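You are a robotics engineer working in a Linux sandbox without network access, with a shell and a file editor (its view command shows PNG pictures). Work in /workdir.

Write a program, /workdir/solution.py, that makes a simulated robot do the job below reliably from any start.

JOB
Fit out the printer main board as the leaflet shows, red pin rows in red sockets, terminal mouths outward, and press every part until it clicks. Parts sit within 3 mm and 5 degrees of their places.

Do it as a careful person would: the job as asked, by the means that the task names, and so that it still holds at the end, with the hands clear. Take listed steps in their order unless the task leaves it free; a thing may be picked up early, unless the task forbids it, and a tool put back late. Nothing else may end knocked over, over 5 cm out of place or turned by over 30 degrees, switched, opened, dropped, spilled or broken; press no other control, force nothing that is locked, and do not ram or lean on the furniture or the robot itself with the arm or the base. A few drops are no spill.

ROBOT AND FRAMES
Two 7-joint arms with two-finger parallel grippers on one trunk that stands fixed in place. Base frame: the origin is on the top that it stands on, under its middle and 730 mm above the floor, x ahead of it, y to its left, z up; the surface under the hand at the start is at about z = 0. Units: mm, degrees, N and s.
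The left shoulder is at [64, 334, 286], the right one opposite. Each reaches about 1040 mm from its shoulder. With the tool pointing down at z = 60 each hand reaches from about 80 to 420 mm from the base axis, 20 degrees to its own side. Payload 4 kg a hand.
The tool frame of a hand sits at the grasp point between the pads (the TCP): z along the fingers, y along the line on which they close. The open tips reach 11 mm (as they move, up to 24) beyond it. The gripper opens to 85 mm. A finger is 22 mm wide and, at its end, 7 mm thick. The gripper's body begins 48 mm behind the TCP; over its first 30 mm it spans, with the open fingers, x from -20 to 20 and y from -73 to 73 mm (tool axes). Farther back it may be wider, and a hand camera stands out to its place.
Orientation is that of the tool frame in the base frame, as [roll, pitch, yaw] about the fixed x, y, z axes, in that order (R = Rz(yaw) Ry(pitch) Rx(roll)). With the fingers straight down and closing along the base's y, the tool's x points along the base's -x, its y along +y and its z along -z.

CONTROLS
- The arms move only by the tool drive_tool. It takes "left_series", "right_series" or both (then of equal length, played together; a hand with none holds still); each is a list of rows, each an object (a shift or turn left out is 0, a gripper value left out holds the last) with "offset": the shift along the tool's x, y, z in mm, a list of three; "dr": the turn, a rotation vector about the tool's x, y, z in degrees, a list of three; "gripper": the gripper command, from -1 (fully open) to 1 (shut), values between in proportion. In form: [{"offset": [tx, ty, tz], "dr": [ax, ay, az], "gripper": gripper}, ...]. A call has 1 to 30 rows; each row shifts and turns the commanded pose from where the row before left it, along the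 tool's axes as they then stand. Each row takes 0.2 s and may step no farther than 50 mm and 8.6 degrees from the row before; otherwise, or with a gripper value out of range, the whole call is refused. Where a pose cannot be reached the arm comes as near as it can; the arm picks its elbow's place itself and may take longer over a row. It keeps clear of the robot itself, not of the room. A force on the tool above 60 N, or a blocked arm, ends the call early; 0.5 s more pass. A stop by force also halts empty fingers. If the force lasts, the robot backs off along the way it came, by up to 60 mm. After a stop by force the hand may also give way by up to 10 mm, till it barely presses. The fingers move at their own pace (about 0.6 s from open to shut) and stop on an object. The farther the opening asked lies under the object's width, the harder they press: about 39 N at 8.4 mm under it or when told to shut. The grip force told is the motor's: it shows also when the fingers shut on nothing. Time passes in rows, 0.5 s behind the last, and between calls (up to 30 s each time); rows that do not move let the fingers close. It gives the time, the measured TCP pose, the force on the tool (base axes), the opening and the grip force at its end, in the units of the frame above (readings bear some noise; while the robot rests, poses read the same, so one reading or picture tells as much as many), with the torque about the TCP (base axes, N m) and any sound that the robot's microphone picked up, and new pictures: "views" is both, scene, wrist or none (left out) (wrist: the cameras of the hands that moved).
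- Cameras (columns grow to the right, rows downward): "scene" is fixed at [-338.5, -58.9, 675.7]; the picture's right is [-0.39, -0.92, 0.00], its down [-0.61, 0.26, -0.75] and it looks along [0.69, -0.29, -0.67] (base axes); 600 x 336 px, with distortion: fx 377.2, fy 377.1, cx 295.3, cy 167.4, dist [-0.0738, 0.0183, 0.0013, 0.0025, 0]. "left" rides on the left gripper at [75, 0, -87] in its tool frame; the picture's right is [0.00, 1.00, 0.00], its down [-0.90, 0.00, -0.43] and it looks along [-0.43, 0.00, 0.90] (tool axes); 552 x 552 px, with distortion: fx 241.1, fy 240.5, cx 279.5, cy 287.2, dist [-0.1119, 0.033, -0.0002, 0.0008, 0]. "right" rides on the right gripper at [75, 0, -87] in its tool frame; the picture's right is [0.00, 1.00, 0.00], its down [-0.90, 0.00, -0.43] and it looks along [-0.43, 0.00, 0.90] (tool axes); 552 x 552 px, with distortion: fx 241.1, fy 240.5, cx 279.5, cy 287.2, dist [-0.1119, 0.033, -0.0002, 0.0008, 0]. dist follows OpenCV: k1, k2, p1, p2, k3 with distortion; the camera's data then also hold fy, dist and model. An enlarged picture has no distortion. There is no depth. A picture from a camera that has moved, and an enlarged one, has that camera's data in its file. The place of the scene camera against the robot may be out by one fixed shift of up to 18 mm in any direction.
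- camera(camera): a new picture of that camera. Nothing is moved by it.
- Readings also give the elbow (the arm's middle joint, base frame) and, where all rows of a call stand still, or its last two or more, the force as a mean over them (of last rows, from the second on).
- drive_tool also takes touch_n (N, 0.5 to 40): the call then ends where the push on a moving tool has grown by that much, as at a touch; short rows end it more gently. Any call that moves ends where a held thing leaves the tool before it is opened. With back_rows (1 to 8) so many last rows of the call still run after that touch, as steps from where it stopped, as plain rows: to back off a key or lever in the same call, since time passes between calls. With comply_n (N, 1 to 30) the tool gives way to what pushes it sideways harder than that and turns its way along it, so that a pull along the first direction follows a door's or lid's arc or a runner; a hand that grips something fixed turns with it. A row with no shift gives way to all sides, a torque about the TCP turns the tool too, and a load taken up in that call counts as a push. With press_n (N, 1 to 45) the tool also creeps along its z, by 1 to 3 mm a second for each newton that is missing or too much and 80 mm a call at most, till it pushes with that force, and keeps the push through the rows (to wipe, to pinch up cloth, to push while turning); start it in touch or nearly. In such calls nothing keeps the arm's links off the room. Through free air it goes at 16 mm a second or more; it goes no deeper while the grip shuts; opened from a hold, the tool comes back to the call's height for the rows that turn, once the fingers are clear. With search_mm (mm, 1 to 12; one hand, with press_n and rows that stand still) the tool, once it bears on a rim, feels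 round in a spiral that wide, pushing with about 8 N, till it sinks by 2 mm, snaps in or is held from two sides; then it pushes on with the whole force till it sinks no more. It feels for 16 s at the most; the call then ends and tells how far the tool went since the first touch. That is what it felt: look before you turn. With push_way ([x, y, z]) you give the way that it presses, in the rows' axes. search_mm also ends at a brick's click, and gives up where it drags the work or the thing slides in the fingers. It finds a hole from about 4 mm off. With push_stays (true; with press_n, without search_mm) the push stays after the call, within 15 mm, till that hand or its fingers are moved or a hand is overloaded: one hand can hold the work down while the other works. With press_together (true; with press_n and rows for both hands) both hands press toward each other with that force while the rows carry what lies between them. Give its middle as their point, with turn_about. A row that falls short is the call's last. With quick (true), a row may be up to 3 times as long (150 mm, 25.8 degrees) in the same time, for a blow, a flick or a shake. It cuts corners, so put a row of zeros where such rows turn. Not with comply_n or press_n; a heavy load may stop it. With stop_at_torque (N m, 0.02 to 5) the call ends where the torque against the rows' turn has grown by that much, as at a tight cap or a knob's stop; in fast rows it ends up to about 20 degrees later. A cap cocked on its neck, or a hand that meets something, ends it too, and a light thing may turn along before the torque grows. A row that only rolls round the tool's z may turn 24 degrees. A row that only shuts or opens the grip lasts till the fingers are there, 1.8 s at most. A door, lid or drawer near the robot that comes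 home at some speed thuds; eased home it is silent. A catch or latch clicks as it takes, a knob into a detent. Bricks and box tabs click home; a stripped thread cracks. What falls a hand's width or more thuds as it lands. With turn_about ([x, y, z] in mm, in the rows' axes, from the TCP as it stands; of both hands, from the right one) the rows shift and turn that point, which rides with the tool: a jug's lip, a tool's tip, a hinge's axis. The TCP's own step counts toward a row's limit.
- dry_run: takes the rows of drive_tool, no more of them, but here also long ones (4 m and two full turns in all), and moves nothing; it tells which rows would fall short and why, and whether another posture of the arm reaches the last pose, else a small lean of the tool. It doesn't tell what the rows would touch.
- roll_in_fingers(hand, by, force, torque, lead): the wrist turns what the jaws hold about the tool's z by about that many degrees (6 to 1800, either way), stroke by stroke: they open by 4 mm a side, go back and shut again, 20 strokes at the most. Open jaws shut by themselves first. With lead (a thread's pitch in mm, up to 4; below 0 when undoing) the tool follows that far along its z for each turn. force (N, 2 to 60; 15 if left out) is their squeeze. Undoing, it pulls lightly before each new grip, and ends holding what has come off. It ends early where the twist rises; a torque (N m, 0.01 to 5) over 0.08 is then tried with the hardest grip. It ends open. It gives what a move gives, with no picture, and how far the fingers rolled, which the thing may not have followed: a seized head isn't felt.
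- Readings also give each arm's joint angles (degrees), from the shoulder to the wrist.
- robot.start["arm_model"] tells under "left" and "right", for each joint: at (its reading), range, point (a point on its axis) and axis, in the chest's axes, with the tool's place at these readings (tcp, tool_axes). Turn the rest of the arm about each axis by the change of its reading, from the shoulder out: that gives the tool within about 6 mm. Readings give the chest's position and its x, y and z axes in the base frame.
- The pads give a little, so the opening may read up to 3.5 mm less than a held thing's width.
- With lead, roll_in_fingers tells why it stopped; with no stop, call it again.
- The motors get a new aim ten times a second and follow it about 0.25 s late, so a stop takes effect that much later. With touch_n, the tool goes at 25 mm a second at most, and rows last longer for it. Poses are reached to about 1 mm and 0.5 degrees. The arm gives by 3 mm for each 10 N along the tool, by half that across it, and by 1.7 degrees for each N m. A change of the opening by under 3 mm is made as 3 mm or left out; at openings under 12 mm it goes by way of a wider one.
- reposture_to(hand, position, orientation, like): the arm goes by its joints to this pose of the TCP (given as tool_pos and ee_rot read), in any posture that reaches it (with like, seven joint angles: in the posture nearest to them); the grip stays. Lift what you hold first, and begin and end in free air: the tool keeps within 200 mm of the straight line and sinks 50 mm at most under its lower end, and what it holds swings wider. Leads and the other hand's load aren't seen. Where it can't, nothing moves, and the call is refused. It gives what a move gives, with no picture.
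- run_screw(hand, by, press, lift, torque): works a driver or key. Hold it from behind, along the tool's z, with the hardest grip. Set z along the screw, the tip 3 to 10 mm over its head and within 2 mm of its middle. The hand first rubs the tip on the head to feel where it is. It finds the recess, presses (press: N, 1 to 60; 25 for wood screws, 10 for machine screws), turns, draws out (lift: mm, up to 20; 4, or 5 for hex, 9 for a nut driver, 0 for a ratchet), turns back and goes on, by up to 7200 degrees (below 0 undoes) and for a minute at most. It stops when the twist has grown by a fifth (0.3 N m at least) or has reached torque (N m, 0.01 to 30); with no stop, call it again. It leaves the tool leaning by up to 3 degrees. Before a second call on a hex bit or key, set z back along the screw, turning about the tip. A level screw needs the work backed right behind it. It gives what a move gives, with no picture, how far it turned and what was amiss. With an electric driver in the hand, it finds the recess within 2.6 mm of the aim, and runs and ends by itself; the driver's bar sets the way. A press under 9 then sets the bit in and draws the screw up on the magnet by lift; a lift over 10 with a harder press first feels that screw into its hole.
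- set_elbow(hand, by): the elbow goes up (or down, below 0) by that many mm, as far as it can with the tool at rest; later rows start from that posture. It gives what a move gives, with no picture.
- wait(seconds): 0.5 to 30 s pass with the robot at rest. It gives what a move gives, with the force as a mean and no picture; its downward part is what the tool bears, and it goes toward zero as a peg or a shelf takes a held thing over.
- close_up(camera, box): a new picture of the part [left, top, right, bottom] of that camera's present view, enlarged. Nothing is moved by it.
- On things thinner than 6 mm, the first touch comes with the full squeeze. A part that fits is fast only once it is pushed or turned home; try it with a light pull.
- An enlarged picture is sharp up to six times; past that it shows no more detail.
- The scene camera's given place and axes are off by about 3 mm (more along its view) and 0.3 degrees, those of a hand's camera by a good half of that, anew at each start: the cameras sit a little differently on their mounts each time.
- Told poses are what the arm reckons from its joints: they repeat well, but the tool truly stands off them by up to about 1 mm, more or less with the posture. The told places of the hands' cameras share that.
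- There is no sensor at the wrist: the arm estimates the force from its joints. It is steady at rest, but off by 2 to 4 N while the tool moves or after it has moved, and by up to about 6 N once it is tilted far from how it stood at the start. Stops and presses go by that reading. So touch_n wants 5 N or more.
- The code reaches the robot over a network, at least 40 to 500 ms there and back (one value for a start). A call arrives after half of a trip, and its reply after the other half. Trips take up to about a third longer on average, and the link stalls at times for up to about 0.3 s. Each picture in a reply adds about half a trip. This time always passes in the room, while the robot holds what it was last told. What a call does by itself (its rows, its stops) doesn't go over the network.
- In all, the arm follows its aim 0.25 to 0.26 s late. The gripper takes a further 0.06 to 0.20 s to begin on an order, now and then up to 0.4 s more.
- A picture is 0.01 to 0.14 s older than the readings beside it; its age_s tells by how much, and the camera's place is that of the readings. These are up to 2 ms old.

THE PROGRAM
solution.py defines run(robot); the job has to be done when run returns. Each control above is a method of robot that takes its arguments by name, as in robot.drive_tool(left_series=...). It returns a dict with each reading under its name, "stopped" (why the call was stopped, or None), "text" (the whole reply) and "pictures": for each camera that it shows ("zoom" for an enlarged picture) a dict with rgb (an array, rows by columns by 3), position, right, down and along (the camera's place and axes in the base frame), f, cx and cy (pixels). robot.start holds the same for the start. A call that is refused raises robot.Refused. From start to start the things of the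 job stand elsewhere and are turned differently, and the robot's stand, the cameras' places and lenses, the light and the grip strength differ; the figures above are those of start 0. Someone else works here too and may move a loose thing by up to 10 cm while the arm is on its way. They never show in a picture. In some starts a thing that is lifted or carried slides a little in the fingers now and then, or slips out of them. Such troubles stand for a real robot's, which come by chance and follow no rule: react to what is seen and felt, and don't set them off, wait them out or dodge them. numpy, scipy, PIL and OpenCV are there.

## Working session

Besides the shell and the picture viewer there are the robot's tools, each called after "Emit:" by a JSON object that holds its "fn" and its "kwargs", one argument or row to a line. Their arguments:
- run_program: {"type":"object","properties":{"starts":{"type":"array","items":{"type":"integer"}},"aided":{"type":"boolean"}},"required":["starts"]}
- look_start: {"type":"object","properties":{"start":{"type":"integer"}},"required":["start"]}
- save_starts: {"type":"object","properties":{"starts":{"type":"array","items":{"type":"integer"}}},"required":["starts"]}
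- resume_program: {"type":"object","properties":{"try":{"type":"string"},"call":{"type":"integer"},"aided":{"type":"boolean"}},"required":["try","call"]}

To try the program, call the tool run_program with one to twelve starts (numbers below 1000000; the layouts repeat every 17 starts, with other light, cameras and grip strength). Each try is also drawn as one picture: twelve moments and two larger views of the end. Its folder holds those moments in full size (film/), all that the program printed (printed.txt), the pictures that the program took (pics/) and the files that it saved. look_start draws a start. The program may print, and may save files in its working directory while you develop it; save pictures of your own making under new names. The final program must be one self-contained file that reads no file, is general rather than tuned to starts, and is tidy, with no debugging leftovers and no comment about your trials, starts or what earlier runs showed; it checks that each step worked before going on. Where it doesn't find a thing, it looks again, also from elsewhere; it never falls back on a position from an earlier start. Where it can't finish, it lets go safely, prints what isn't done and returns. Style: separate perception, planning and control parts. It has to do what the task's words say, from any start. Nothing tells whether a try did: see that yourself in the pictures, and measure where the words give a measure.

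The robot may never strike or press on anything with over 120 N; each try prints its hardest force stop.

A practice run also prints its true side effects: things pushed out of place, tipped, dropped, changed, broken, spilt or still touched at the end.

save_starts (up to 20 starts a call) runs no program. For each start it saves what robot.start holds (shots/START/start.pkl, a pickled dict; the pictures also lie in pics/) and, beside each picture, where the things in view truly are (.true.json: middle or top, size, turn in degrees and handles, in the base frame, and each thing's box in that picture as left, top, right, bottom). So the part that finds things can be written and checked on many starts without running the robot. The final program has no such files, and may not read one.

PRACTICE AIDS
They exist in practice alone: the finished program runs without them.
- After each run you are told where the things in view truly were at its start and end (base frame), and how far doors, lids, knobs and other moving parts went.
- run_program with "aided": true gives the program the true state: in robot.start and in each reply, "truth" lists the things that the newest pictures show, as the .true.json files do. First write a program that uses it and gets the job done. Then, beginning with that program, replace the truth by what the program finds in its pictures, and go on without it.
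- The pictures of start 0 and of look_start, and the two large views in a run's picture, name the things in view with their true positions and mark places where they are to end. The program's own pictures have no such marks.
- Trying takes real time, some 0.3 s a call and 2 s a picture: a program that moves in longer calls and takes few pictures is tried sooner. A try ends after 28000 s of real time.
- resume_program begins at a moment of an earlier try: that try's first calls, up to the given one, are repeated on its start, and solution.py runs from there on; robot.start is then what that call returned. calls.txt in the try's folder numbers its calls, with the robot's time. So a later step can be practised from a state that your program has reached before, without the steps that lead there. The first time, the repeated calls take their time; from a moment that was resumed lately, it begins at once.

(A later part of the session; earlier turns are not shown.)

```bash
cd /workdir/runs/042_start1; cut -c1-200 trace.txt | head -130
```

```text
1 t0.9 r1 drive_too l 1 rows [  0.    0.  -23.8] g[]  -> p[371.8 -54.5 295.1] F[-0.9 -0.6  1.5] gap 85.3 
2 t2.1 r3 drive_too l 3 rows [ 57.49   8.39 -40.  ] g[]  -> p[314.  -46.3 335.3] F[-0.9 -0.5  1.1] gap 85.3 
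3 t3.0 r4 drive_too r 1 rows [  0.    0.  -26.4] g[]  -> p[ 506.6 -545.   294.9] F[0.7 0.9 0.5] gap 85.3 
4 t4.0 r5 drive_too r 2 rows [  0.   0. -40.] g[]  -> p[ 506.4 -545.1  334.8] F[-0.1  0.2  1.2] gap 85.3 
5 t8.4 r14 drive_too l 1 rows [0 0 0] g[1.0]  -> p[314.4 -46.2 334.8] F[-0.8 -0.5  0.9] gap 0.0 
6 t11.6 r18 reposture r   -> p[ 229.9 -670.4  339.4] F[0.3 1.7 1.6] gap 85.3 
7 t20.1 r29 reposture l   -> p[ 401.2 -310.8   79.9] F[ 0.5 -0.6  1.1] gap 0.0 
8 t20.1 r30 close_up l  {'box': [263, 270, 355, 362]} -> p[ 401.2 -310.8   79.9] F[ 0.5 -0.6  1.1] gap 0.0 
    {'5.87 times; it has an f, cx and cy of its own': ''}
  # track yellow fuse m 0.99 s 0.85  step [0.53, 0.0, 0.63] [-0.0, 0.3, -0.2] err [-0.98  0.14  0.22] tilt 87/87 pre [-0.12  0.12  0.17] tilt 87/87
9 t21.2 r32 drive_too l 1 rows [-0.3   0.48 -0.06] g[] {'touch_n': 9.0} -> p[ 401.3 -310.8   80.2] F[ 0.5 -0.5  1.1] gap 0.0 
10 t23.8 r36 drive_too l 10 rows [-16.26   0.12  36.55] g[] {'touch_n': 9.0} -> p[ 401.4 -310.7   38.9] F[0.1 0.  2.4] gap 0.0 
11 t25.6 r40 drive_too l 6 rows [ 2.54 13.14  1.11] g[] {'touch_n': 9.0} -> p[ 393.9 -321.9   39.5] F[-0.4  0.5  1.2] gap 0.0 
12 t26.4 r42 drive_too l 1 rows [-0.38 -1.96 -0.17] g[]  -> p[ 395.2 -320.6   39.3] F[-0.8  0.1  0.9] gap 0.0 
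13 t28.0 r44 drive_too l 5 rows [ 16.27   0.   -36.54] g[]  -> p[ 395.  -321.3   80.7] F[-0.4 -1.1  1.5] gap 0.0 
14 t28.0 r45 close_up l  {'box': [262, 271, 354, 363]} -> p[ 395.  -321.3   80.7] F[-0.4 -1.1  1.5] gap 0.0 
    {'5.87 times; it has an f, cx and cy of its own': ''}
  # track yellow fuse m 0.98 s 0.86  step [-3.11, 0.02, 0.51] [0.2, 5.8, 0.2] err [-1.1   0.35  0.19] tilt 87/87 pre [-2.28 -1.5   0.17] tilt 87/87
15 t32.3 r53 drive_too r 1 rows [0 0 0] g[1.0]  -> p[ 230.  -670.1  339.5] F[0.1 2.1 1.8] gap 0.0 
16 t37.4 r62 reposture l   -> p[286.6  32.6 282.1] F[-0.6  0.4  2.3] gap 0.0 
17 t42.2 r71 reposture l   -> p[275.6  14.5 309.6] F[-1.4  0.3  1.2] gap 0.0 
18 t47.5 r80 reposture l   -> p[250.3 150.  349.8] F[-0.4 -0.8  1. ] gap 0.0 
19 t53.9 r92 reposture r   -> p[ 378.8 -354.9   77.8] F[ 2.5 -0.1  1.5] gap 0.0 
20 t53.9 r93 close_up r  {'box': [193, 185, 291, 283]} -> p[ 378.8 -354.9   77.8] F[ 2.5 -0.1  1.5] gap 0.0 
    {'5.42 times; it has an f, cx and cy of its own': ''}
  # track yellow fuse m 0.91 s 0.73  step [-0.52, 0.04, 0.08] [0.2, 0.3, 0.1] err [-0.86  0.77  0.18] tilt 87/87 pre [-1.1   0.35  0.17] tilt 87/87
21 t55.0 r95 drive_too r 1 rows [ 0.28 -0.45 -0.13] g[] {'touch_n': 9.0} -> p[ 380.1 -354.8   78. ] F[2.9 0.1 1.9] gap 0.0 
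22 t57.6 r99 drive_too r 10 rows [29.63 -0.08 26.87] g[] {'touch_n': 9.0} -> p[ 379.7 -354.6   37.1] F[ 0.6 -1.1  4. ] gap 0.0 
23 t59.4 r103 drive_too r 6 rows [  3.91 -12.2   -4.35] g[] {'touch_n': 9.0} -> p[ 392.6 -349.    36.8] F[-0.4  0.2  2.4] gap 0.0 
24 t60.2 r105 drive_too r 1 rows [-0.58  1.81  0.64] g[]  -> p[ 390.6 -350.1   36.9] F[-0.4  0.   2.9] gap 0.0 
25 t61.8 r107 drive_too r 5 rows [-29.73  -0.   -26.77] g[]  -> p[ 390.3 -350.2   77.4] F[ 1.4 -0.6  2.5] gap 0.0 
26 t61.8 r107 close_up r  {'box': [194, 186, 292, 284]} -> p[ 390.3 -350.2   77.4] F[ 1.4 -0.6  2.5] gap 0.0 
    {'5.43 times; it has an f, cx and cy of its own': ''}
  # track yellow fuse m 0.90 s 0.71  step [0.61, -0.12, 3.54] [0.2, 4.0, 0.3] err [-0.96  1.05  0.24] tilt 87/87 pre [ 2.58 -0.17  0.17] tilt 87/87
27 t71.0 r125 reposture r   -> p[ 229.8 -670.8  340. ] F[0.4 1.7 1.1] gap 0.0 
28 t74.5 r132 reposture l   -> p[281.1  44.1 309.4] F[-1.7 -0.5  0.9] gap 0.0 
29 t79.5 r141 reposture l   -> p[299.6  -2.2 259.4] F[-1.1  0.   1.1] gap 0.0 
30 t82.3 r146 reposture l   -> p[ 396.  -308.1   78.8] F[-0.9  0.   2.2] gap 0.0 
31 t82.3 r147 close_up l  {'box': [209, 209, 301, 301]} -> p[ 396.  -308.1   78.8] F[-0.9  0.   2.2] gap 0.0 
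    {'5.87 times; it has an f, cx and cy of its own': ''}
  # track yellow fuse m 0.98 s 0.86  step [0.43, -0.22, 0.23] [-0.6, -0.6, 0.2] err [-1.35  0.91  0.06] tilt 86/87 pre [-0.96  1.05  0.17] tilt 87/87
32 t83.5 r148 drive_too l 1 rows [-0.24 -0.09  0.3 ] g[] {'touch_n': 9.0} -> p[ 396.1 -308.6   79.6] F[-0.3 -0.1  1.8] gap 0.0 
33 t86.1 r151 drive_too l 10 rows [23.18  0.17 32.6 ] g[] {'touch_n': 9.0} -> p[ 395.9 -308.8   38.2] F[-0.3 -1.7  1.8] gap 0.0 
34 t87.9 r155 drive_too l 6 rows [ -2.98 -13.32   2.18] g[] {'touch_n': 9.0} -> p[ 391.6 -321.2   39.2] F[ 0.5 -0.2  2.3] gap 0.0 
35 t88.7 r156 drive_too l 1 rows [ 0.42  1.93 -0.31] g[]  -> p[ 393.2 -319.8   38.9] F[-0.2 -0.1  1.4] gap 0.0 
36 t90.3 r159 drive_too l 5 rows [-23.51   0.   -32.36] g[]  -> p[ 392.4 -320.    79.3] F[-2.1 -1.   2. ] gap 0.0 
37 t90.3 r160 close_up l  {'box': [210, 208, 302, 300]} -> p[ 392.4 -320.    79.3] F[-2.1 -1.   2. ] gap 0.0 
    {'5.87 times; it has an f, cx and cy of its own': ''}
  # track yellow fuse m 0.98 s 0.78  step [-1.44, -0.18, 1.06] [0.1, 1.3, -0.2] err [-1.01  0.31  0.04] tilt 87/87 pre [-0.84 -1.3   0.17] tilt 87/87
38 t97.1 r172 reposture l   -> p[286.1  32.  282.4] F[-0.6  0.4  0.9] gap 0.0 
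39 t99.2 r176 reposture l   -> p[268.4  91.4 315.9] F[ 0.6 -0.8  3. ] gap 0.0 
40 t103.1 r182 reposture l   -> p[313.8 122.4 320. ] F[-0.6 -0.7  0.1] gap 0.0 
41 t105.3 r185 reposture l   -> p[251.1 149.9 350.2] F[-0.2 -0.3  1.3] gap 0.0 
42 t112.3 r197 reposture r   -> p[ 395.7 -337.3   72.4] F[ 0.4 -0.3  4.4] gap 0.0 
43 t112.3 r198 close_up r  {'box': [232, 196, 331, 294]} -> p[ 395.7 -337.3   72.4] F[ 0.4 -0.3  4.4] gap 0.0 
    {'5.46 times; it has an f, cx and cy of its own': ''}
  # track yellow fuse m 0.92 s 0.66  step [-0.05, 0.08, 0.52] [0.3, -0.2, -0.0] err [-1.39  0.67  0.23] tilt 87/87 pre [-1.01  0.31  0.17] tilt 87/87
44 t113.4 r200 drive_too r 1 rows [-0.4  -0.41  0.28] g[] {'touch_n': 9.0} -> p[ 395.6 -337.4   72.4] F[0.5 0.3 4.1] gap 0.0 
45 t115.3 r202 drive_too r 6 rows [17.18 -0.08 16.75] g[] {'touch_n': 9.0} -> p[ 395.2 -337.5   48.2] F[-0.9 -0.8  4.8] gap 0.0 
46 t118.0 r208 drive_too r 12 rows [ 8.59 -0.04  8.38] g[] {'touch_n': 6.0} -> p[ 395.4 -337.    41.9] F[-0.4  0.3  6.5] gap 0.0 stopped in row 11 (right hand): the force on the tool changed by as muc
    {'stopped in row 11 (right hand)': "the force on the tool changed by as much as was asked; the commanded pose now lies on the row's line, as far along as the tool got"}
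47 t119.8 r214 drive_too r 6 rows [ 1.84 12.25 -1.86] g[] {'press_n': 7.0, 'push_way': [0.7193398003386512, -1.2246467991473532e-16, 0.6946583704589974]} -> p[ 398.1 -348.5   40.7] F[-0.9  2.4  5.1] g
48 t121.2 r217 drive_too r 4 rows [-21.83   0.   -21.08] g[]  -> p[ 397.4 -349.5   71. ] F[-0.5  0.4  4.4] gap 0.0 
49 t121.2 r218 close_up r  {'box': [232, 197, 331, 296]} -> p[ 397.4 -349.5   71. ] F[-0.5  0.4  4.4] gap 0.0 
    {'5.46 times; it has an f, cx and cy of its own': ''}
  # track yellow fuse m 0.37 s 0.05 FAIL step [0.18, -0.39, -1.75] [-0.4, 1.2, 0.2] err [  2.31 -12.77  -0.25] tilt 86/87 pre [  1.07 -11.51   0.17] tilt 87/87
  # SETBACK the yellow fuse is not where it was
  # SEAT yellow fuse False
50 t124.9 r225 reposture r   -> p[ 390.5 -350.7  197.2] F[0.2 1.5 2.6] gap 0.0 
51 t124.9 r225 close_up r  {'box': [144, 113, 412, 381]} -> p[ 390.5 -350.7  197.2] F[0.2 1.5 2.6] gap 0.0 
    {'1.90 times; it has an f, cx and cy of its own': ''}
52 t129.8 r234 reposture r   -> p[ 396.9 -307.4   88. ] F[-1.  -0.8  3.8] gap 0.0 
53 t129.8 r236 close_up r  {'box': [221, 187, 333, 300]} -> p[ 396.9 -307.4   88. ] F[-1.  -0.8  3.8] gap 0.0 
    {'4.76 times; it has an f, cx and cy of its own': ''}
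54 t137.0 r248 reposture r   -> p[ 383.7 -339.7  113.8] F[0.4 0.6 4.1] gap 0.0 
55 t137.0 r249 close_up r  {'box': [218, 141, 335, 258]} -> p[ 383.7 -339.7  113.8] F[0.4 0.6 4.1] gap 0.0 
    {'4.44 times; it has an f, cx and cy of its own': ''}
  # rec yellow fuse 2 [513.  36.  16.] m 0.98 s 0.79 True err [-0.34  0.51  0.61] tilt 88/87
56 t145.0 r268 reposture r   -> p[ 240.9 -166.2  119.8] F[0.8 2.  3.1] gap 0.0 
57 t146.5 r271 reposture r   -> p[ 193.2 -108.2   79.3] F[0.2 0.  3.2] gap 0.0 
58 t146.5 r272 close_up r  {'box': [272, 208, 383, 320]} -> p[ 193.2 -108.2   79.3] F[0.2 0.  3.2] gap 0.0 
    {'4.78 times; it has an f, cx and cy of its own': ''}
  # track radio module m 0.70 s 0.50  step [-0.22, 1.0, 0.19] [0.3, -0.2, -0.3] err [-0.82  0.38 -0.23] tilt 0/0 pre [-1.67  0.89 -0.42] tilt 0/0
59 t147.9 r274 drive_too r 1 rows [ 0.44  0.88 -0.14] g[] {'touch_n': 9.0} -> p[ 195.4 -109.2   79.6] F[ 0.2 -0.1  2.7] gap 0.0 
60 t150.5 r279 drive_too r 10 rows [16.41 -0.22 36.48] g[] {'touch_n': 9.0} -> p[ 195.1 -109.3   40.6] F[0.3 1.  1.7] gap 0.0 
61 t152.3 r283 drive_too r 6 rows [-5.7  11.89  2.59] g[] {'touch_n': 9.0} -> p[ 199.4 -122.    40.5] F[-0.6  1.2  2. ] gap 0.0 
62 t153.1 r285 drive_too r 1 rows [ 0.86 -1.77 -0.38] g[]  -> p[ 199.  -119.8   40.6] F[0.  1.3 1.8] gap 0.0 
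63 t154.7 r288 drive_too r 5 rows [-16.27   0.   -36.54] g[]  -> p[ 198.8 -120.1   80.9] F[-1.4 -0.2  2. ] gap 0.0 
64 t154.7 r288 close_up r  {'box': [270, 208, 381, 318]} -> p[ 198.8 -120.1   80.9] F[-1.4 -0.2  2. ] gap 0.0 
    {'4.83 times; it has an f, cx and cy of its own': ''}
  # track radio module m 0.73 s 0.53  step [-4.84, -2.2, 0.08] [0.1, 0.2, -1.4] err [-0.52  0.65 -0.34] tilt 0/0 pre [-2.35 -4.31 -0.42] tilt 0/0
65 t160.7 r301 reposture r   -> p[ 214.9 -113.7   91.6] F[-0.7 -0.5  2.7] gap 0.0 
66 t165.0 r309 reposture r   -> p[229.3 -59.8 100. ] F[-2.6  1.9  1.8] gap 0.0 
67 t167.6 r313 reposture r   -> p[ 235.7 -114.8   77.7] F[-1.   1.   1.6] gap 0.0 
68 t169.9 r318 reposture r   -> p[206.4 -51.6 136.9] F[-1.8  1.6  0.7] gap 0.0 
69 t171.6 r321 reposture r   -> p[228.8 -99.  113.8] F[-2.4  1.5  3. ] gap 0.0 
70 t173.4 r324 reposture r   -> p[249.5 -32.1  76.7] F[-0.5  0.6  2.9] gap 0.0 
71 t173.4 r325 close_up r  {'box': [204, 30, 347, 173]} -> p[249.5 -32.1  76.7] F[-0.5  0.6  2.9] gap 0.0 
    {'3.30 times; it has an f, cx and cy of its own': ''}
  # track radio module m 0.86 s 0.53  step [-0.34, -0.03, 0.11] [0.1, 1.0, 0.0] err [-0.39  0.83 -0.31] tilt 1/0 pre [-0.52  0.65 -0.42] tilt 0/0
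72 t177.3 r330 reposture r   -> p[ 300.  -203.2  101.1] F[-1.5  1.7  3. ] gap 0.0 
73 t179.8 r334 reposture r   -> p[224.3 -32.9  96.4] F[0.7 2.1 1.4] gap 0.0 
74 t181.8 r336 reposture r   -> p[ 236.8 -103.4  119.7] F[0.8 1.7 1.1] gap 0.0 
75 t183.0 r338 reposture r   -> p[ 235.5 -114.2   77.4] F[-2.   1.8  1.3] gap 0.0 
76 t183.8 r339 drive_too r 1 rows [-0.05  0.12 -0.05] g[] {'touch_n': 9.0} -> p[ 235.6 -114.1   77.6] F[-0.7  0.8  1.1] gap 0.0 
77 t186.4 r343 drive_too r 10 rows [-29.75   0.69  26.73] g[] {'touch_n': 9.0} -> p[ 235.6 -113.8   37.5] F[ 0.3 -0.2  0.8] gap 0.0 
78 t188.2 r348 drive_too r 6 rows [ 0.16 13.88 -0.04] g[] {'touch_n': 9.0} -> p[ 224.9 -123.7   37.1] F[0.3 1.6 2. ] gap 0.0 
79 t189.2 r350 drive_too r 1 rows [-0.01 -2.   -0.01] g[]  -> p[ 227.  -122.4   36.8] F[-0.4  0.2  0.3] gap 0.0 
80 t190.8 r353 drive_too r 5 rows [ 29.73   0.   -26.77] g[]  -> p[ 226.3 -122.6   77.4] F[-1.2  2.   0.5] gap 0.0 
81 t193.3 r358 reposture r   -> p[ 238.5 -123.6   97.6] F[0.2 2.2 1.2] gap 0.0 
82 t195.2 r362 reposture r   -> p[ 250.1 -118.1  120. ] F[0.  2.  2.9] gap 0.0 
83 t197.2 r365 reposture r   -> p[241.1 -40.8  76.2] F[ 0.  -1.6  2.4] gap 0.0 
84 t197.2 r366 close_up r  {'box': [205, 29, 349, 173]} -> p[241.1 -40.8  76.2] F[ 0.  -1.6  2.4] gap 0.0 
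    {'3.28 times; it has an f, cx and cy of its own': ''}
  # track radio module m 0.86 s 0.54  step [-1.63, 1.11, 0.1] [-0.0, 1.0, 3.1] err [-0.34  0.6  -0.32] tilt 1/0 pre [-2.2   0.36 -0.42] tilt 0/0
  # SEAT radio module False
85 t199.8 r372 reposture r   -> p[ 239.8 -119.5  120. ] F[0.3 0.7 2. ] gap 0.0 
86 t203.2 r378 reposture r   -> p[344.  -16.4 219.7] F[-2.5 -0.5  0.2] gap 0.0 
87 t210.3 r392 reposture r   -> p[ 237.1 -276.8  175. ] F[-1.1  1.1  2.9] gap 0.0 
88 t213.4 r397 reposture r   -> p[ 230.2 -670.6  339.7] F[-0.8  1.3  2.4] gap 0.0 
```

View /workdir/runs/042_start1/film.png

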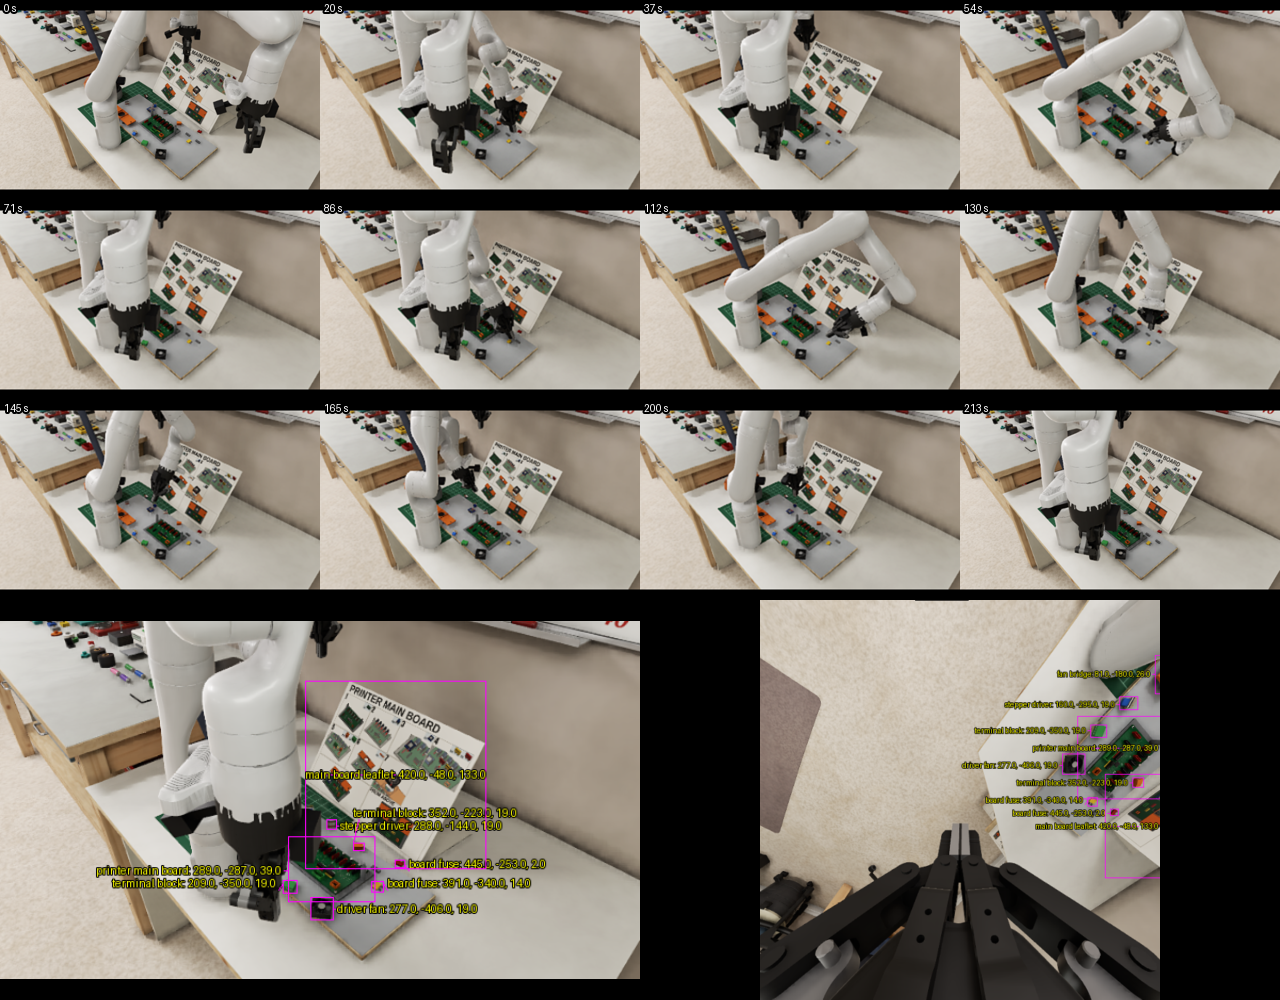

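```bash
cd /workdir/runs; for r in 020 021 022 024 028; do echo == $r; ls ${r}_start1; grep -n "main board" ${r}_start1/trace.txt 2>/dev/null | head -4 | cut -c1-200; grep -n SHIFTED ${r}_start1/trace.txt | head -2; done; ls 042_start1/film; cat 042_start1/film/*.json 2>/dev/null | head -c 300; ls 042_start1/pics | head -20
```

```text
== 020
calls.txt
film.png
keep.pkl
printed.txt
solution.py
texts.txt
trace.txt
41:  # rec main board 4 [352.  35.  16.] m 0.66 s 0.45 True err [-2.14 -0.21 -3.5 ] tilt 0/0
57:  # rec main board 4 [361.  10.  29.] m 0.69 s 0.44 True err [-0.07  0.1  -0.09] tilt 0/0
209:  # track main board m 0.90 s 0.48  step [-0.78, -0.47, -0.37] [-0.1, 0.0, -0.0] err [-1.18  1.   -0.87] tilt 0/0 pre [-0.33  0.76 -0.5 ] tilt 0/0
223:  # track main board m 0.87 s 0.47  step [0.43, -0.28, -0.21] [0.0, 0.2, -0.0] err [-1.01  0.42 -1.08] tilt 0/0 pre [-1.18  1.   -0.87] tilt 0/0
== 021
calls.txt
film.png
keep.pkl
printed.txt
solution.py
texts.txt
trace.txt
31:  # track main board m 0.68 s 0.53  step [0.14, -0.0, 0.14] [-0.1, -0.2, 0.1] err [-0.27  0.76 -0.36] tilt 0/0 pre [-0.33  0.75 -0.5 ] tilt 0/0
44:  # track main board m 0.70 s 0.53  step [-0.71, 0.65, 0.28] [0.1, -0.0, -0.0] err [-0.35  0.69 -0.09] tilt 0/0 pre [-0.27 -0.24 -0.36] tilt 0/0
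86:  # track main board m 0.77 s 0.48  step [-0.06, 0.62, 0.16] [0.1, 0.2, -0.1] err [0.07 1.06 0.07] tilt 0/0 pre [-0.35  0.69 -0.09] tilt 0/0
99:  # track main board m 0.71 s 0.48  step [0.12, -0.27, 0.01] [-0.0, -0.1, 0.0] err [-0.04  0.81  0.07] tilt 0/0 pre [0.07 1.06 0.07] tilt 0/0
== 022
calls.txt
film.png
keep.pkl
printed.txt
solution.py
texts.txt
trace.txt
190:  # track main board m 0.65 s 0.45  step [0.25, -0.05, 0.24] [-0.2, -0.2, 0.0] err [-0.18  0.64 -0.26] tilt 0/0 pre [-0.33  0.75 -0.5 ] tilt 0/0
206:  # track main board m 0.59 s 0.43  step [0.27, 0.3, 0.22] [0.0, -0.0, 0.0] err [-0.79  0.67 -0.05] tilt 0/0 pre [-1.18  0.64 -0.26] tilt 0/0
251:  # track main board m 0.64 s 0.43  step [-0.31, 0.27, -0.05] [0.2, 0.0, -0.0] err [-0.86  1.01 -0.09] tilt 0/0 pre [-0.79  0.67 -0.05] tilt 0/0
266:  # track main board m 0.57 s 0.40  step [-1.56, 0.66, -0.09] [-0.1, -0.1, -0.3] err [-0.5   0.62 -0.19] tilt 0/0 pre [ 0.14 -0.99 -0.09] tilt 0/0
== 024
calls.txt
film.png
keep.pkl
printed.txt
solution.py
texts.txt
trace.txt
45:  # track main board m 0.32 s 0.01 FAIL step [1.92, 0.38, 0.11] [0.1, -0.1, -0.8] err [-58.6   69.97  -0.39] tilt 0/0 pre [-60.33  70.75  -0.5 ] tilt 0/0
46:  # SETBACK the main board is not where it was
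57:  # SETBACK the main board is not where it was
92:  # track main board m 0.73 s 0.45  step [-0.06, -0.25, -0.2] [0.0, -0.0, 0.1] err [-0.75  1.09 -0.7 ] tilt 0/0 pre [-0.52  1.23 -0.5 ] tilt 0/0
67:  # SHIFTED m 0.76 s 0.53 err [-0.52  1.23 -0.6 ] tilt 1/0 pre err [-60.33  70.75  -0.5 ] tilt 0/0
== 028
calls.txt
film.png
keep.pkl
printed.txt
solution.py
texts.txt
trace.txt
00_0s.png
01_20s.png
02_37s.png
03_54s.png
04_71s.png
05_86s.png
06_112s.png
07_130s.png
08_145s.png
09_165s.png
10_200s.png
11_213s.png
000_left.json
000_left.png
000_right.json
000_right.png
000_scene.json
000_scene.png
010_zoom.json
010_zoom.png
017_zoom.json
017_zoom.png
027_zoom.json
027_zoom.png
034_zoom.json
034_zoom.png
041_zoom.json
041_zoom.png
048_zoom.json
048_zoom.png
057_zoom.json
057_zoom.png
```

```bash
cd /workdir; head -30 runs/042_start1/calls.txt | cut -c1-120; cat > solution.py <<'E'
def run(robot):
    for c in ('scene','left','right'):
        r=robot.camera(camera=c)
        print(c,r['t'] if 't' in r else '',[(t['name'],t['centre']) for t in r.get('truth',[]) if 'main board' in t['name']])
E
```

```text
1 0.9 s drive_tool
2 2.1 s drive_tool
3 3.0 s drive_tool
4 4.0 s drive_tool
5 8.4 s drive_tool
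6 11.6 s reposture_to
7 20.1 s reposture_to
8 20.2 s close_up
9 21.2 s drive_tool
10 23.8 s drive_tool
11 25.6 s drive_tool
12 26.4 s drive_tool
13 28.0 s drive_tool
14 28.1 s close_up
15 32.3 s drive_tool
16 37.4 s reposture_to
17 42.2 s reposture_to
18 47.5 s reposture_to
19 53.9 s reposture_to
20 54.0 s close_up
21 55.0 s drive_tool
22 57.6 s drive_tool
23 59.4 s drive_tool
24 60.2 s drive_tool
25 61.8 s drive_tool
26 61.9 s close_up
27 71.0 s reposture_to
28 74.5 s reposture_to
29 79.5 s reposture_to
30 82.3 s reposture_to
```

Emit:
{"fn": "resume_program", "kwargs": {
  "try": "042_start1",
  "call": 6,
  "aided": true
}}

```text
start 1: the program ran to its end; ended at 12 s after 3 calls; force stops 0; side effects: none; picture: runs/043_start1/film.png
truly, at the start (base frame, mm): printer main board middle [263.0, -249.0, 39.0], turned -45.0 degrees; stepper driver middle [160.0, -295.0, 19.0], turned -112.0 degrees; stepper driver middle [90.0, -81.0, 19.0], turned 109.0 degrees; stepper driver middle [183.0, -9.0, 11.0], turned 34.0 degrees; stepper driver middle [288.0, -144.0, 19.0], turned 103.0 degrees; stepper driver middle [234.0, -95.0, 19.0], turned -78.0 degrees; radio module middle [216.0, -134.0, 19.0], turned -135.0 degrees; board fuse middle [445.0, -253.0, 2.0], turned -31.0 degrees; board fuse middle [393.0, -329.0, 14.0], turned -134.0 degrees; terminal block middle [209.0, -350.0, 19.0], turned -18.0 degrees; terminal block middle [352.0, -223.0, 19.0], turned -87.0 degrees; fan bridge middle [81.0, -180.0, 26.0], turned -45.0 degrees; driver fan middle [277.0, -406.0, 19.0], turned -94.0 degrees; main board leaflet middle [420.0, -48.0, 133.0], turned -50.0 degrees; small work board middle [248.0, -247.0, 11.0], turned -45.0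 degrees
truly, at the end (base frame, mm): printer main board middle [263.0, -249.0, 39.0], turned -45.0 degrees; stepper driver middle [160.0, -295.0, 19.0], turned -112.0 degrees; stepper driver middle [90.0, -81.0, 19.0], turned 109.0 degrees; stepper driver middle [183.0, -9.0, 11.0], turned 34.0 degrees; stepper driver middle [288.0, -144.0, 19.0], turned 103.0 degrees; stepper driver middle [234.0, -95.0, 19.0], turned -78.0 degrees; radio module middle [216.0, -134.0, 19.0], turned -135.0 degrees; board fuse middle [445.0, -253.0, 2.0], turned -31.0 degrees; board fuse middle [393.0, -329.0, 14.0], turned -134.0 degrees; terminal block middle [209.0, -350.0, 19.0], turned -18.0 degrees; terminal block middle [352.0, -223.0, 19.0], turned -87.0 degrees; fan bridge middle [81.0, -180.0, 26.0], turned -45.0 degrees; driver fan middle [277.0, -406.0, 19.0], turned -94.0 degrees; main board leaflet middle [420.0, -48.0, 133.0], turned -50.0 degrees; small work board middle [248.0, -247.0, 11.0], turned -45.0 degrees
scene  [('printer main board', [263.0, -249.0, 39.0]), ('main board leaflet', [420.0, -48.0, 133.0])]
left  [('printer main board', [263.0, -249.0, 39.0]), ('main board leaflet', [420.0, -48.0, 133.0])]
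right  [('printer main board', [263.0, -249.0, 39.0]), ('main board leaflet', [420.0, -48.0, 133.0])]
```

Emit:
{"fn": "resume_program", "kwargs": {
  "try": "042_start1",
  "call": 7,
  "aided": true
}}

```text
start 1: the program ran to its end; ended at 21 s after 3 calls; force stops 0; side effects: none; picture: runs/044_start1/film.png
truly, at the start (base frame, mm): printer main board middle [263.0, -249.0, 39.0], turned -45.0 degrees; stepper driver middle [160.0, -295.0, 19.0], turned -112.0 degrees; stepper driver middle [90.0, -81.0, 19.0], turned 109.0 degrees; stepper driver middle [183.0, -9.0, 11.0], turned 34.0 degrees; stepper driver middle [288.0, -144.0, 19.0], turned 103.0 degrees; stepper driver middle [234.0, -95.0, 19.0], turned -78.0 degrees; radio module middle [216.0, -134.0, 19.0], turned -135.0 degrees; board fuse middle [445.0, -253.0, 2.0], turned -31.0 degrees; board fuse middle [393.0, -329.0, 14.0], turned -134.0 degrees; terminal block middle [209.0, -350.0, 19.0], turned -18.0 degrees; terminal block middle [352.0, -223.0, 19.0], turned -87.0 degrees; fan bridge middle [81.0, -180.0, 26.0], turned -45.0 degrees; driver fan middle [277.0, -406.0, 19.0], turned -94.0 degrees; main board leaflet middle [420.0, -48.0, 133.0], turned -50.0 degrees; small work board middle [248.0, -247.0, 11.0], turned -45.0 degrees
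truly, at the end (base frame, mm): printer main board middle [263.0, -249.0, 39.0], turned -45.0 degrees; stepper driver middle [160.0, -295.0, 19.0], turned -112.0 degrees; stepper driver middle [288.0, -144.0, 19.0], turned 103.0 degrees; board fuse middle [445.0, -253.0, 2.0], turned -31.0 degrees; board fuse middle [393.0, -329.0, 14.0], turned -134.0 degrees; terminal block middle [209.0, -350.0, 19.0], turned -18.0 degrees; terminal block middle [352.0, -223.0, 19.0], turned -87.0 degrees; fan bridge middle [81.0, -180.0, 26.0], turned -45.0 degrees; driver fan middle [277.0, -406.0, 19.0], turned -94.0 degrees; small work board middle [248.0, -247.0, 11.0], turned -45.0 degrees; main board leaflet middle [420.0, -48.0, 133.0], turned -50.0 degrees; gearbox leaflet middle [614.0, -390.0, -228.0], turned -45.0 degrees
scene  [('printer main board', [263.0, -249.0, 39.0]), ('main board leaflet', [420.0, -48.0, 133.0])]
left  [('printer main board', [263.0, -249.0, 39.0]), ('main board leaflet', [420.0, -48.0, 133.0])]
right  [('printer main board', [263.0, -249.0, 39.0]), ('main board leaflet', [420.0, -48.0, 133.0])]
```

```bash
cd /workdir; cp dev/solution_038.py solution.py
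```

```text
(no output)
```

```bash
cd /workdir; cat > solution.py <<'E'
def run(robot):
    r=robot.camera(camera='scene')
    print([(t['name'],t['centre']) for t in r.get('truth',[]) if 'printer' in t['name']])
E
```

```text
(no output)
```

Emit:
{"fn": "resume_program", "kwargs": {
  "try": "042_start1",
  "call": 15,
  "aided": true
}}

```text
start 1: the program ran to its end; ended at 33 s after 1 calls; force stops 0; side effects: none; picture: runs/045_start1/film.png
truly, at the start (base frame, mm): printer main board middle [263.0, -249.0, 39.0], turned -45.0 degrees; stepper driver middle [160.0, -295.0, 19.0], turned -112.0 degrees; stepper driver middle [90.0, -81.0, 19.0], turned 109.0 degrees; stepper driver middle [183.0, -9.0, 11.0], turned 34.0 degrees; stepper driver middle [288.0, -144.0, 19.0], turned 103.0 degrees; stepper driver middle [234.0, -95.0, 19.0], turned -78.0 degrees; radio module middle [216.0, -134.0, 19.0], turned -135.0 degrees; board fuse middle [445.0, -253.0, 2.0], turned -31.0 degrees; board fuse middle [393.0, -329.0, 14.0], turned -134.0 degrees; terminal block middle [209.0, -350.0, 19.0], turned -18.0 degrees; terminal block middle [352.0, -223.0, 19.0], turned -87.0 degrees; fan bridge middle [81.0, -180.0, 26.0], turned -45.0 degrees; driver fan middle [277.0, -406.0, 19.0], turned -94.0 degrees; main board leaflet middle [420.0, -48.0, 133.0], turned -50.0 degrees; small work board middle [248.0, -247.0, 11.0], turned -45.0 degrees
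truly, at the end (base frame, mm): printer main board middle [263.0, -249.0, 39.0], turned -45.0 degrees; stepper driver middle [160.0, -295.0, 19.0], turned -112.0 degrees; stepper driver middle [90.0, -81.0, 19.0], turned 109.0 degrees; stepper driver middle [183.0, -9.0, 11.0], turned 34.0 degrees; stepper driver middle [288.0, -144.0, 19.0], turned 103.0 degrees; stepper driver middle [234.0, -95.0, 19.0], turned -78.0 degrees; radio module middle [216.0, -134.0, 19.0], turned -135.0 degrees; board fuse middle [445.0, -253.0, 2.0], turned -31.0 degrees; board fuse middle [388.0, -337.0, 14.0], turned -129.0 degrees; terminal block middle [209.0, -350.0, 19.0], turned -18.0 degrees; terminal block middle [352.0, -223.0, 19.0], turned -87.0 degrees; fan bridge middle [81.0, -180.0, 26.0], turned -45.0 degrees; driver fan middle [277.0, -406.0, 19.0], turned -94.0 degrees; small work board middle [248.0, -247.0, 11.0], turned -45.0 degrees; main board leaflet middle [420.0, -48.0, 133.0], turned -50.0 degrees; gearbox leaflet middle [614.0, -390.0, -228.0], turned -45.0 degrees
[('printer main board', [263.0, -249.0, 39.0])]
```

Emit:
{"fn": "resume_program", "kwargs": {
  "try": "042_start1",
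  "call": 18,
  "aided": true
}}

```text
start 1: the program ran to its end; ended at 48 s after 1 calls; force stops 0; side effects: none; picture: runs/046_start1/film.png
truly, at the start (base frame, mm): printer main board middle [263.0, -249.0, 39.0], turned -45.0 degrees; stepper driver middle [160.0, -295.0, 19.0], turned -112.0 degrees; stepper driver middle [90.0, -81.0, 19.0], turned 109.0 degrees; stepper driver middle [183.0, -9.0, 11.0], turned 34.0 degrees; stepper driver middle [288.0, -144.0, 19.0], turned 103.0 degrees; stepper driver middle [234.0, -95.0, 19.0], turned -78.0 degrees; radio module middle [216.0, -134.0, 19.0], turned -135.0 degrees; board fuse middle [445.0, -253.0, 2.0], turned -31.0 degrees; board fuse middle [393.0, -329.0, 14.0], turned -134.0 degrees; terminal block middle [209.0, -350.0, 19.0], turned -18.0 degrees; terminal block middle [352.0, -223.0, 19.0], turned -87.0 degrees; fan bridge middle [81.0, -180.0, 26.0], turned -45.0 degrees; driver fan middle [277.0, -406.0, 19.0], turned -94.0 degrees; main board leaflet middle [420.0, -48.0, 133.0], turned -50.0 degrees; small work board middle [248.0, -247.0, 11.0], turned -45.0 degrees
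truly, at the end (base frame, mm): printer main board middle [263.0, -249.0, 39.0], turned -45.0 degrees; stepper driver middle [160.0, -295.0, 19.0], turned -112.0 degrees; stepper driver middle [288.0, -144.0, 19.0], turned 103.0 degrees; board fuse middle [445.0, -253.0, 2.0], turned -31.0 degrees; board fuse middle [388.0, -337.0, 14.0], turned -129.0 degrees; terminal block middle [209.0, -350.0, 19.0], turned -18.0 degrees; terminal block middle [352.0, -223.0, 19.0], turned -87.0 degrees; fan bridge middle [81.0, -180.0, 26.0], turned -45.0 degrees; driver fan middle [277.0, -406.0, 19.0], turned -94.0 degrees; main board leaflet middle [420.0, -48.0, 133.0], turned -50.0 degrees
[('printer main board', [263.0, -249.0, 39.0])]
```

```bash
cd /workdir; cp dev/solution_038.py solution.py
```

```text
(no output)
```

```bash
cd /workdir; awk '/^--- 18$/,/^--- 20$/' runs/042_start1/texts.txt | cut -c1-200 | grep -v '^left' ; cat dev/t_plan.py | head -40; sed -n 1,192p src/45_motion.py
```

```text
--- 18
t: 47.5
right_tool_pos: [230.0, -670.1, 339.5]
right_ee_rot: [-179.9, 0.2, 170.1]
right_contact_force: [-0.2, 2.1, 1.7]
right_torque: [-0.05, 0.06, -0.08]
right_finger_gap: 0.0
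right_finger_force: 34.3
right_joint angles: [-53.0, 9.2, 13.0, 90.4, -2.2, 80.4, -123.8]
right_elbow: [97.1, -388.0, 701.1]
chest position: [0.1, 0.0, 285.9]
chest axes: [[1.0, 0.0, 0.0], [0.0, 1.0, 0.0], [0.0, 0.0, 1.0]]
--- 19
t: 53.9
right_tool_pos: [378.8, -354.9, 77.8]
right_ee_rot: [179.7, 48.1, -39.1]
right_contact_force: [2.5, -0.1, 1.5]
right_torque: [-0.07, -0.05, 0.04]
right_finger_gap: 0.0
right_finger_force: 34.1
right_joint angles: [-19.4, 53.5, -0.9, 89.7, -14.3, 83.2, -12.6]
right_elbow: [376.9, -447.0, 536.0]
chest position: [0.1, 0.0, 285.9]
chest axes: [[1.0, 0.0, 0.0], [0.0, 1.0, 0.0], [0.0, 0.0, 1.0]]
--- 20
from st import *
from fake import Fake
import time
def world(s):
    out,leaf=pickle.load(open(f'/workdir/dev/worlds/{s}.pkl','rb')); w=World(); w.leaflet=leaf; w.unexplored=Boxes.spanning([(-900,900,-900,900,0,36)])
    for n,T in out:
        t=Thing(KINDS[n],T)
        if all(np.linalg.norm(t.middle-x.middle)>5 for x in w.all(t.kind)): w.things.append(t)
    return w
def lean(T): return np.degrees(np.arccos(min(1,-T[2,2])))*(1 if T[2,0]>0 else -1)
def desc(t):
    g=t.grip.hold; return 't%.0f %s w%.0f s%.0f %.0f>%.0f %s c%.1f'%(np.degrees(np.arccos(np.clip(t.part.pose[2,2],-1,1))),t.arm.name[0]+("" if t.grip.square else " %s %.0fmm %.0fdeg"%(type(t).__name__.upper(),distance_between(t.pick.tool,t.put.tool),angle_between(t.pick.tool,t.put.tool)) if isinstance(t,(Drag,Sweep)) else " ROUGH tl%.0f"%np.degrees(np.arcsin(t.pick.tool[2,1]))),t.grip.width,np.degrees(np.arccos(min(1,-g[2,2]))),lean(t.pick.tool),lean(t.put.tool),t.seat.carrier.name[-5:] if t.seat else apply(inverse(BENCH),t.goal[:3,3])[:2].round().astype(int),t.cost)
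def play(s,w,quiet=False):
    c=Crew(Fake(s),w); t00=time.time(); n=0; worst=0
    for seat in STEPS:
        out=[]; bad=False
        if not [x for x in w.loose() if x.kind is seat.kind]: continue
        for k in range(8):
            t0=time.time(); t=Planner(c,seat).next_transfer(); worst=max(worst,time.time()-t0)
            if not t:
                bad=True; out.append('NONE '+str([(apply(inverse(BENCH),x.middle).round(),round(np.degrees(np.arccos(np.clip(x.pose[2,2],-1,1))))) for x in w.all(seat.kind) if not x.seat])); break
            n+=1; bad|=bool(t.seat) and t.cost>(23 if seat.slant>45 else 10)
            with w.supposing(t.part,shift(z=-500)):
                way=t.arm.reach.path(t.pick.posture,t.put.posture,c.obstacles(t.arm)+w.unexplored,hand_boxes(t.grip.width)+t.part.kind.solid.at(t.grip.hold))
            top=max(t.arm.reach.kin.forward(q)[2][0][2,3] for q in way) if way else -1; bad|=top<0 or top>220 or not t.grip.square
            out.append(('' if t.part.kind is seat.kind else t.part.kind.name+' ')+desc(t)+' p%d/%.0f %.0fs'%(len(way or []),top,time.time()-t0))
            if t.seat is seat: t.part.pose=t.goal; t.part.seat=seat; break
            t.part.pose=t.goal if t.seat else w.settled(t.part.kind,laid_flat(t.part.kind,t.goal))
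        if not quiet or bad or len(out)>3: print(s,seat.kind.name[:6],' | '.join(out),flush=True)
    print(s,'transfers',n,'time %.0f worst %.0f'%(time.time()-t00,worst),flush=True)
if __name__=='__main__':
    for s in sys.argv[1:]:
        if s!='q': play(int(s),world(s),'q' in sys.argv)
# ======================================================================
# Planning: collision-free postures and paths
# ======================================================================

TWISTS = np.radians(np.arange(-160, 161, 10.0))
TRAVEL_MARGIN = 8.0
SWAY = 14.0             # by which the hand may stray from its way while the joints are at full speed
# ways to try: their height, into how many pieces they are cut, and how many detours may be tried
LOW_WAYS = (0, 1, 0), (90, 4, 0), (120, 4, 0), (120, 8, 40), (180, 6, 60)
ALL_WAYS = LOW_WAYS + ((340, 4, 100), (500, 2, 150))


def joint_travel(qa, qb):
    """A cost for going from one posture to another."""
    change = np.abs(qa - qb)
    return change.max(axis=-1) / 3 + change[..., :6].sum(axis=-1) / 5


class Reach:
    """Which postures of one arm are free, and paths between them."""

    def __init__(self, kinematics):
        self.kin = kinematics
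        x, y, z = kinematics.shoulder
        self.base = Boxes.column(x, y, 53, 0, z + 50) + Boxes.column(x, y, 66, z - 110, z + 20)
        self.random = np.random.default_rng(0)

    def links(self, q):
        """Balls along the upper arm and the forearm, their radii, and the tool poses."""
        elbow, wrist, T = self.kin.forward(q)
        up, fore = np.array([0.2, 0.4, 0.6, 0.8, 1.0]), np.array([0.25, 0.5, 0.75, 1.0])
        shoulder = self.kin.shoulder
        balls = np.concatenate([shoulder + up[:, None] * (elbow - shoulder)[:, None],
                                elbow[:, None] + fore[:, None] * (wrist - elbow)[:, None]], axis=1)
        return balls, np.array([62, 58, 58, 62, 72, 60, 52, 50, 60.0]), T

    def limbs(self, q):
        """Boxes around the arm without its hand, at one posture."""
        (elbow,), (wrist,), _ = self.kin.forward(q)
        return sum((Boxes.column(0, 0, radius, 20 - radius, np.linalg.norm(b - a) + 70).at(frame(aligning(Z, b - a), a))
                    for a, b, radius in ((self.kin.shoulder, elbow, 52), (elbow, wrist, 75))), self.base)

    def body(self, q):
        """The whole arm at one posture, as an obstacle for the other one."""
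        return self.limbs(q) + hand_boxes(FULL_OPENING).at(self.kin.forward(q)[2]).grown(20)

    def slack(self, q, obstacles):
        """How much more room than they need the links have from the obstacles, and the hand from its own arm."""
        balls, radii, T = self.links(q)
        room = obstacles.distances(balls).min(axis=1).reshape(len(q), -1) - radii
        own = self.base.distances(balls[:, 6:]).min(axis=1).reshape(len(q), -1) - radii[6:]
        hand = HAND_BALLS[:, :3] @ T[:, :3, :3].transpose(0, 2, 1) + T[:, None, :3, 3]
        fold = (np.linalg.norm(hand[:, :, None] - balls[:, None, :4], axis=3)
                - HAND_BALLS[:, 3, None] - radii[:4]).min(axis=(1, 2))
        return np.minimum(np.minimum(room.min(axis=1), own.min(axis=1)) - TRAVEL_MARGIN, fold - 5)

    def strain(self, q):
        """How awkward postures are: near a stop or a stretched wrist, or with the elbow swung out."""
        elbow, wrist, _ = self.kin.forward(q)
        line = unit(wrist - self.kin.shoulder)
        out = elbow - self.kin.shoulder
        out = unit(out - line * np.sum(out * line, axis=1, keepdims=True))
        up = unit(Z - line * line[:, 2:])
        swing = np.degrees(np.arccos(np.clip(np.sum(out * up, axis=1), -1, 1)))
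        d = np.degrees(np.abs(q))
        return ((swing / 35) ** 2 + (np.maximum(25 - self.kin.margin(q), 0) / 14) ** 2
                + (np.maximum(25 - d[:, 5], 0) / 9) ** 2 + (np.maximum(30 - d[:, 3], 0) / 10) ** 2
                + (np.maximum(d[:, 2] - 90, 0) / 70) ** 2)

    def solutions(self, T, twists):
        """For each of a stack of tool poses, some postures and their strains, which are endless if they are of no use."""
        q = self.kin.backward(T, twists)
        usable = (self.kin.margin(q) > 4) & (np.abs(q[..., 5]) > np.radians(10)) & (q[..., 3] > np.radians(16))
        strains = np.full(usable.shape, np.inf)
        strains[usable] = self.strain(q[usable])
        return q, np.where(strains < 7, strains, np.inf)

    def least_strains(self, T):
        """Roughly, the least strain with which each of a stack of tool poses is reached."""
        return self.solutions(T, TWISTS[4:-4:3])[1].min(axis=1)

    def postures(self, T, obstacles, near=None):
        """Free postures for a tool pose and their costs, the best first."""
        q, cost = self.solutions(T, TWISTS)
        q, cost = q[np.isfinite(cost)], cost[np.isfinite(cost)]
        if len(q):
            free = self.slack(q, obstacles) > 0
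            q, cost = q[free], cost[free]
        if near is not None:
            cost = cost + joint_travel(q, near)
        order = np.argsort(cost)
        return q[order], cost[order]

    def follow(self, q, T):
        """The posture that a short straight move from q to the pose T ends in, or None."""
        found = self.kin.backward(T, q[2] + np.radians([0, -4, 4, -8, 8]))[0]
        found = found[(self.kin.margin(found) > 3) & (found[:, 3] > np.radians(10))]
        if not len(found):
            return None
        best = found[np.argmin(np.abs(found - q).sum(axis=1))]
        return best if np.abs(best - q).max() < np.radians(45) else None

    def swing_clear(self, qa, qb, obstacles, hand, ceiling):
        """Whether the arm may go from one posture to another straight by its joints, its tool under a ceiling."""
        span = np.degrees(np.abs(qb - qa).max())
        shares = np.linspace(0, 1, int(span / 2) + 2)[1:]
        q = qa + shares[:, None] * (qb - qa)
        T = self.kin.forward(np.vstack([qa, q]))[2]
        p = T[:, :3, 3]
        chord = unit(p[-1] - p[0])
        along = np.clip((p - p[0]) @ chord, 0, np.linalg.norm(p[-1] - p[0]))
        if (np.linalg.norm(p - p[0] - along[:, None] * chord, axis=1).max() > 120 or p[:, 2].max() > ceiling
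                or p[:, 2].min() < min(p[0, 2], p[-1, 2]) - 25 or T[:, 2, 2].max() > 0.1):
            return False
        solid = obstacles + self.base
        first = hand.at(T[0]).clearances(solid, TRAVEL_MARGIN + 1).min()
        needed = np.minimum(TRAVEL_MARGIN, first - 0.5 + np.linalg.norm(p[1:] - p[0], axis=1) * 0.1)
        needed += SWAY * np.minimum(span * np.minimum(shares, 1 - shares) / 20, 1)
        least_slack = min(0, self.slack(qa[None], obstacles)[0] - 0.5)
        for some in (slice(None, None, 4), slice(None)):
            room = hand.at(T[1:][some]).clearances(solid, needed.max() + 1).reshape(-1, len(hand)).min(axis=1)
            if (room < needed[some]).any() or self.slack(q[some], obstacles).min() < least_slack:
                return False
        return True

    def carried(self, q, place):
        """The posture q with its tool brought to a place by the shoulder and the elbow alone."""
        steps = np.eye(7)[[0, 1, 3]] * 0.01
        for _ in range(6):
            p = self.kin.forward(np.vstack([q, q + steps]))[2][:, :3, 3]
            q = q + np.clip(np.linalg.lstsq((p[1:] - p[0]).T, place - p[0], rcond=0.02)[0], -30, 30) @ steps
            q = np.clip(q, self.kin.limits[:, 0] + 0.08, self.kin.limits[:, 1] - 0.08)
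        return q

    def via(self, qa, qb, share, height, obstacles, stray=0.0):
        """A free posture a share of the way from qa to qb, with the tool at a height on the straight line, or None.

        It may stray from that at random.
        """
        q = qa + share * (qb - qa) + self.random.normal(0, 0.5 * stray, 7)
        Ta, Tb, T = self.kin.forward(np.array([qa, qb, q]))[2]
        line = Ta + share * (Tb - Ta)
        place = (*(line[:2, 3] + self.random.normal(0, 120 * stray, 2)), max(line[2, 3], height))
        axis = line[:3, 2] - self.random.uniform(0, 2 * stray) * Z
        found = np.vstack([self.carried(q, place), self.postures(frame(aligning(T[:3, 2], axis) @ T[:3, :3], place), obstacles)[0]])
        slack = self.slack(found, obstacles)
        costs = joint_travel(found, q) + np.maximum(15 - slack, 0) / 25 + 0.25 * (np.arange(len(found)) == 0)
        costs[(slack < 0) | (np.abs(found[:, 5]) < np.radians(7))] = np.inf
        return found[costs.argmin()] if np.isfinite(costs.min()) else None

    def path(self, qa, qb, obstacles, hand, ways=ALL_WAYS):
        """Postures to pass on the way from qa to qb, as low as may be; None if there is no way."""
        def clear(a, b):
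            return self.swing_clear(a, b, obstacles, hand, top + 50)

        ends = self.kin.forward(np.array([qa, qb]))[2][:, 2, 3]
        for height, pieces, tries in ways:
            top = max(height, *ends)
            vias = [self.via(qa, qb, share, height, obstacles) for share in np.linspace(0, 1, pieces + 1) if height]
            way = [qa, *(q for q in vias if q is not None), qb]
            if not all(map(clear, way, way[1:])):
                strays = (self.via(qa, qb, self.random.uniform(), self.random.uniform(max(height - 200, 90), top + 20),
                                   obstacles, self.random.uniform(0.1, 1)) for _ in range(tries))
                way = tries and way_through(qa, qb, itertools.chain(vias, strays), clear)
            if way:
                return shortened(way, clear)
        return None


def way_through(qa, qb, postures, clear):
    """Grow a tree of clear moves from each end toward one posture after another, until the two meet."""
    trees = [[[qa]], [[qb]]]
    for goal in (q for q in postures if q is not None):
        arrived = []
        for tree, free in zip(trees, (clear, lambda a, b: clear(b, a))):
            nearest = sorted(tree, key=lambda branch: np.linalg.norm(branch[-1] - goal))[:3]
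            branch = next((branch for branch in nearest if free(branch[-1], goal)), None)
            if branch:
                tree.append(branch + [goal])
                arrived.append(tree[-1])
        if len(arrived) == 2:
            return arrived[0] + arrived[1][-2::-1]
    return None


def shortened(way, clear):
    """A way without its first posture, and without those that can be passed by."""
    kept, i = [], 0
    while i < len(way) - 1:
        i = next((j for j in range(len(way) - 1, i + 1, -1) if clear(way[i], way[j])), i + 1)
        kept.append(way[i])
    return kept
```

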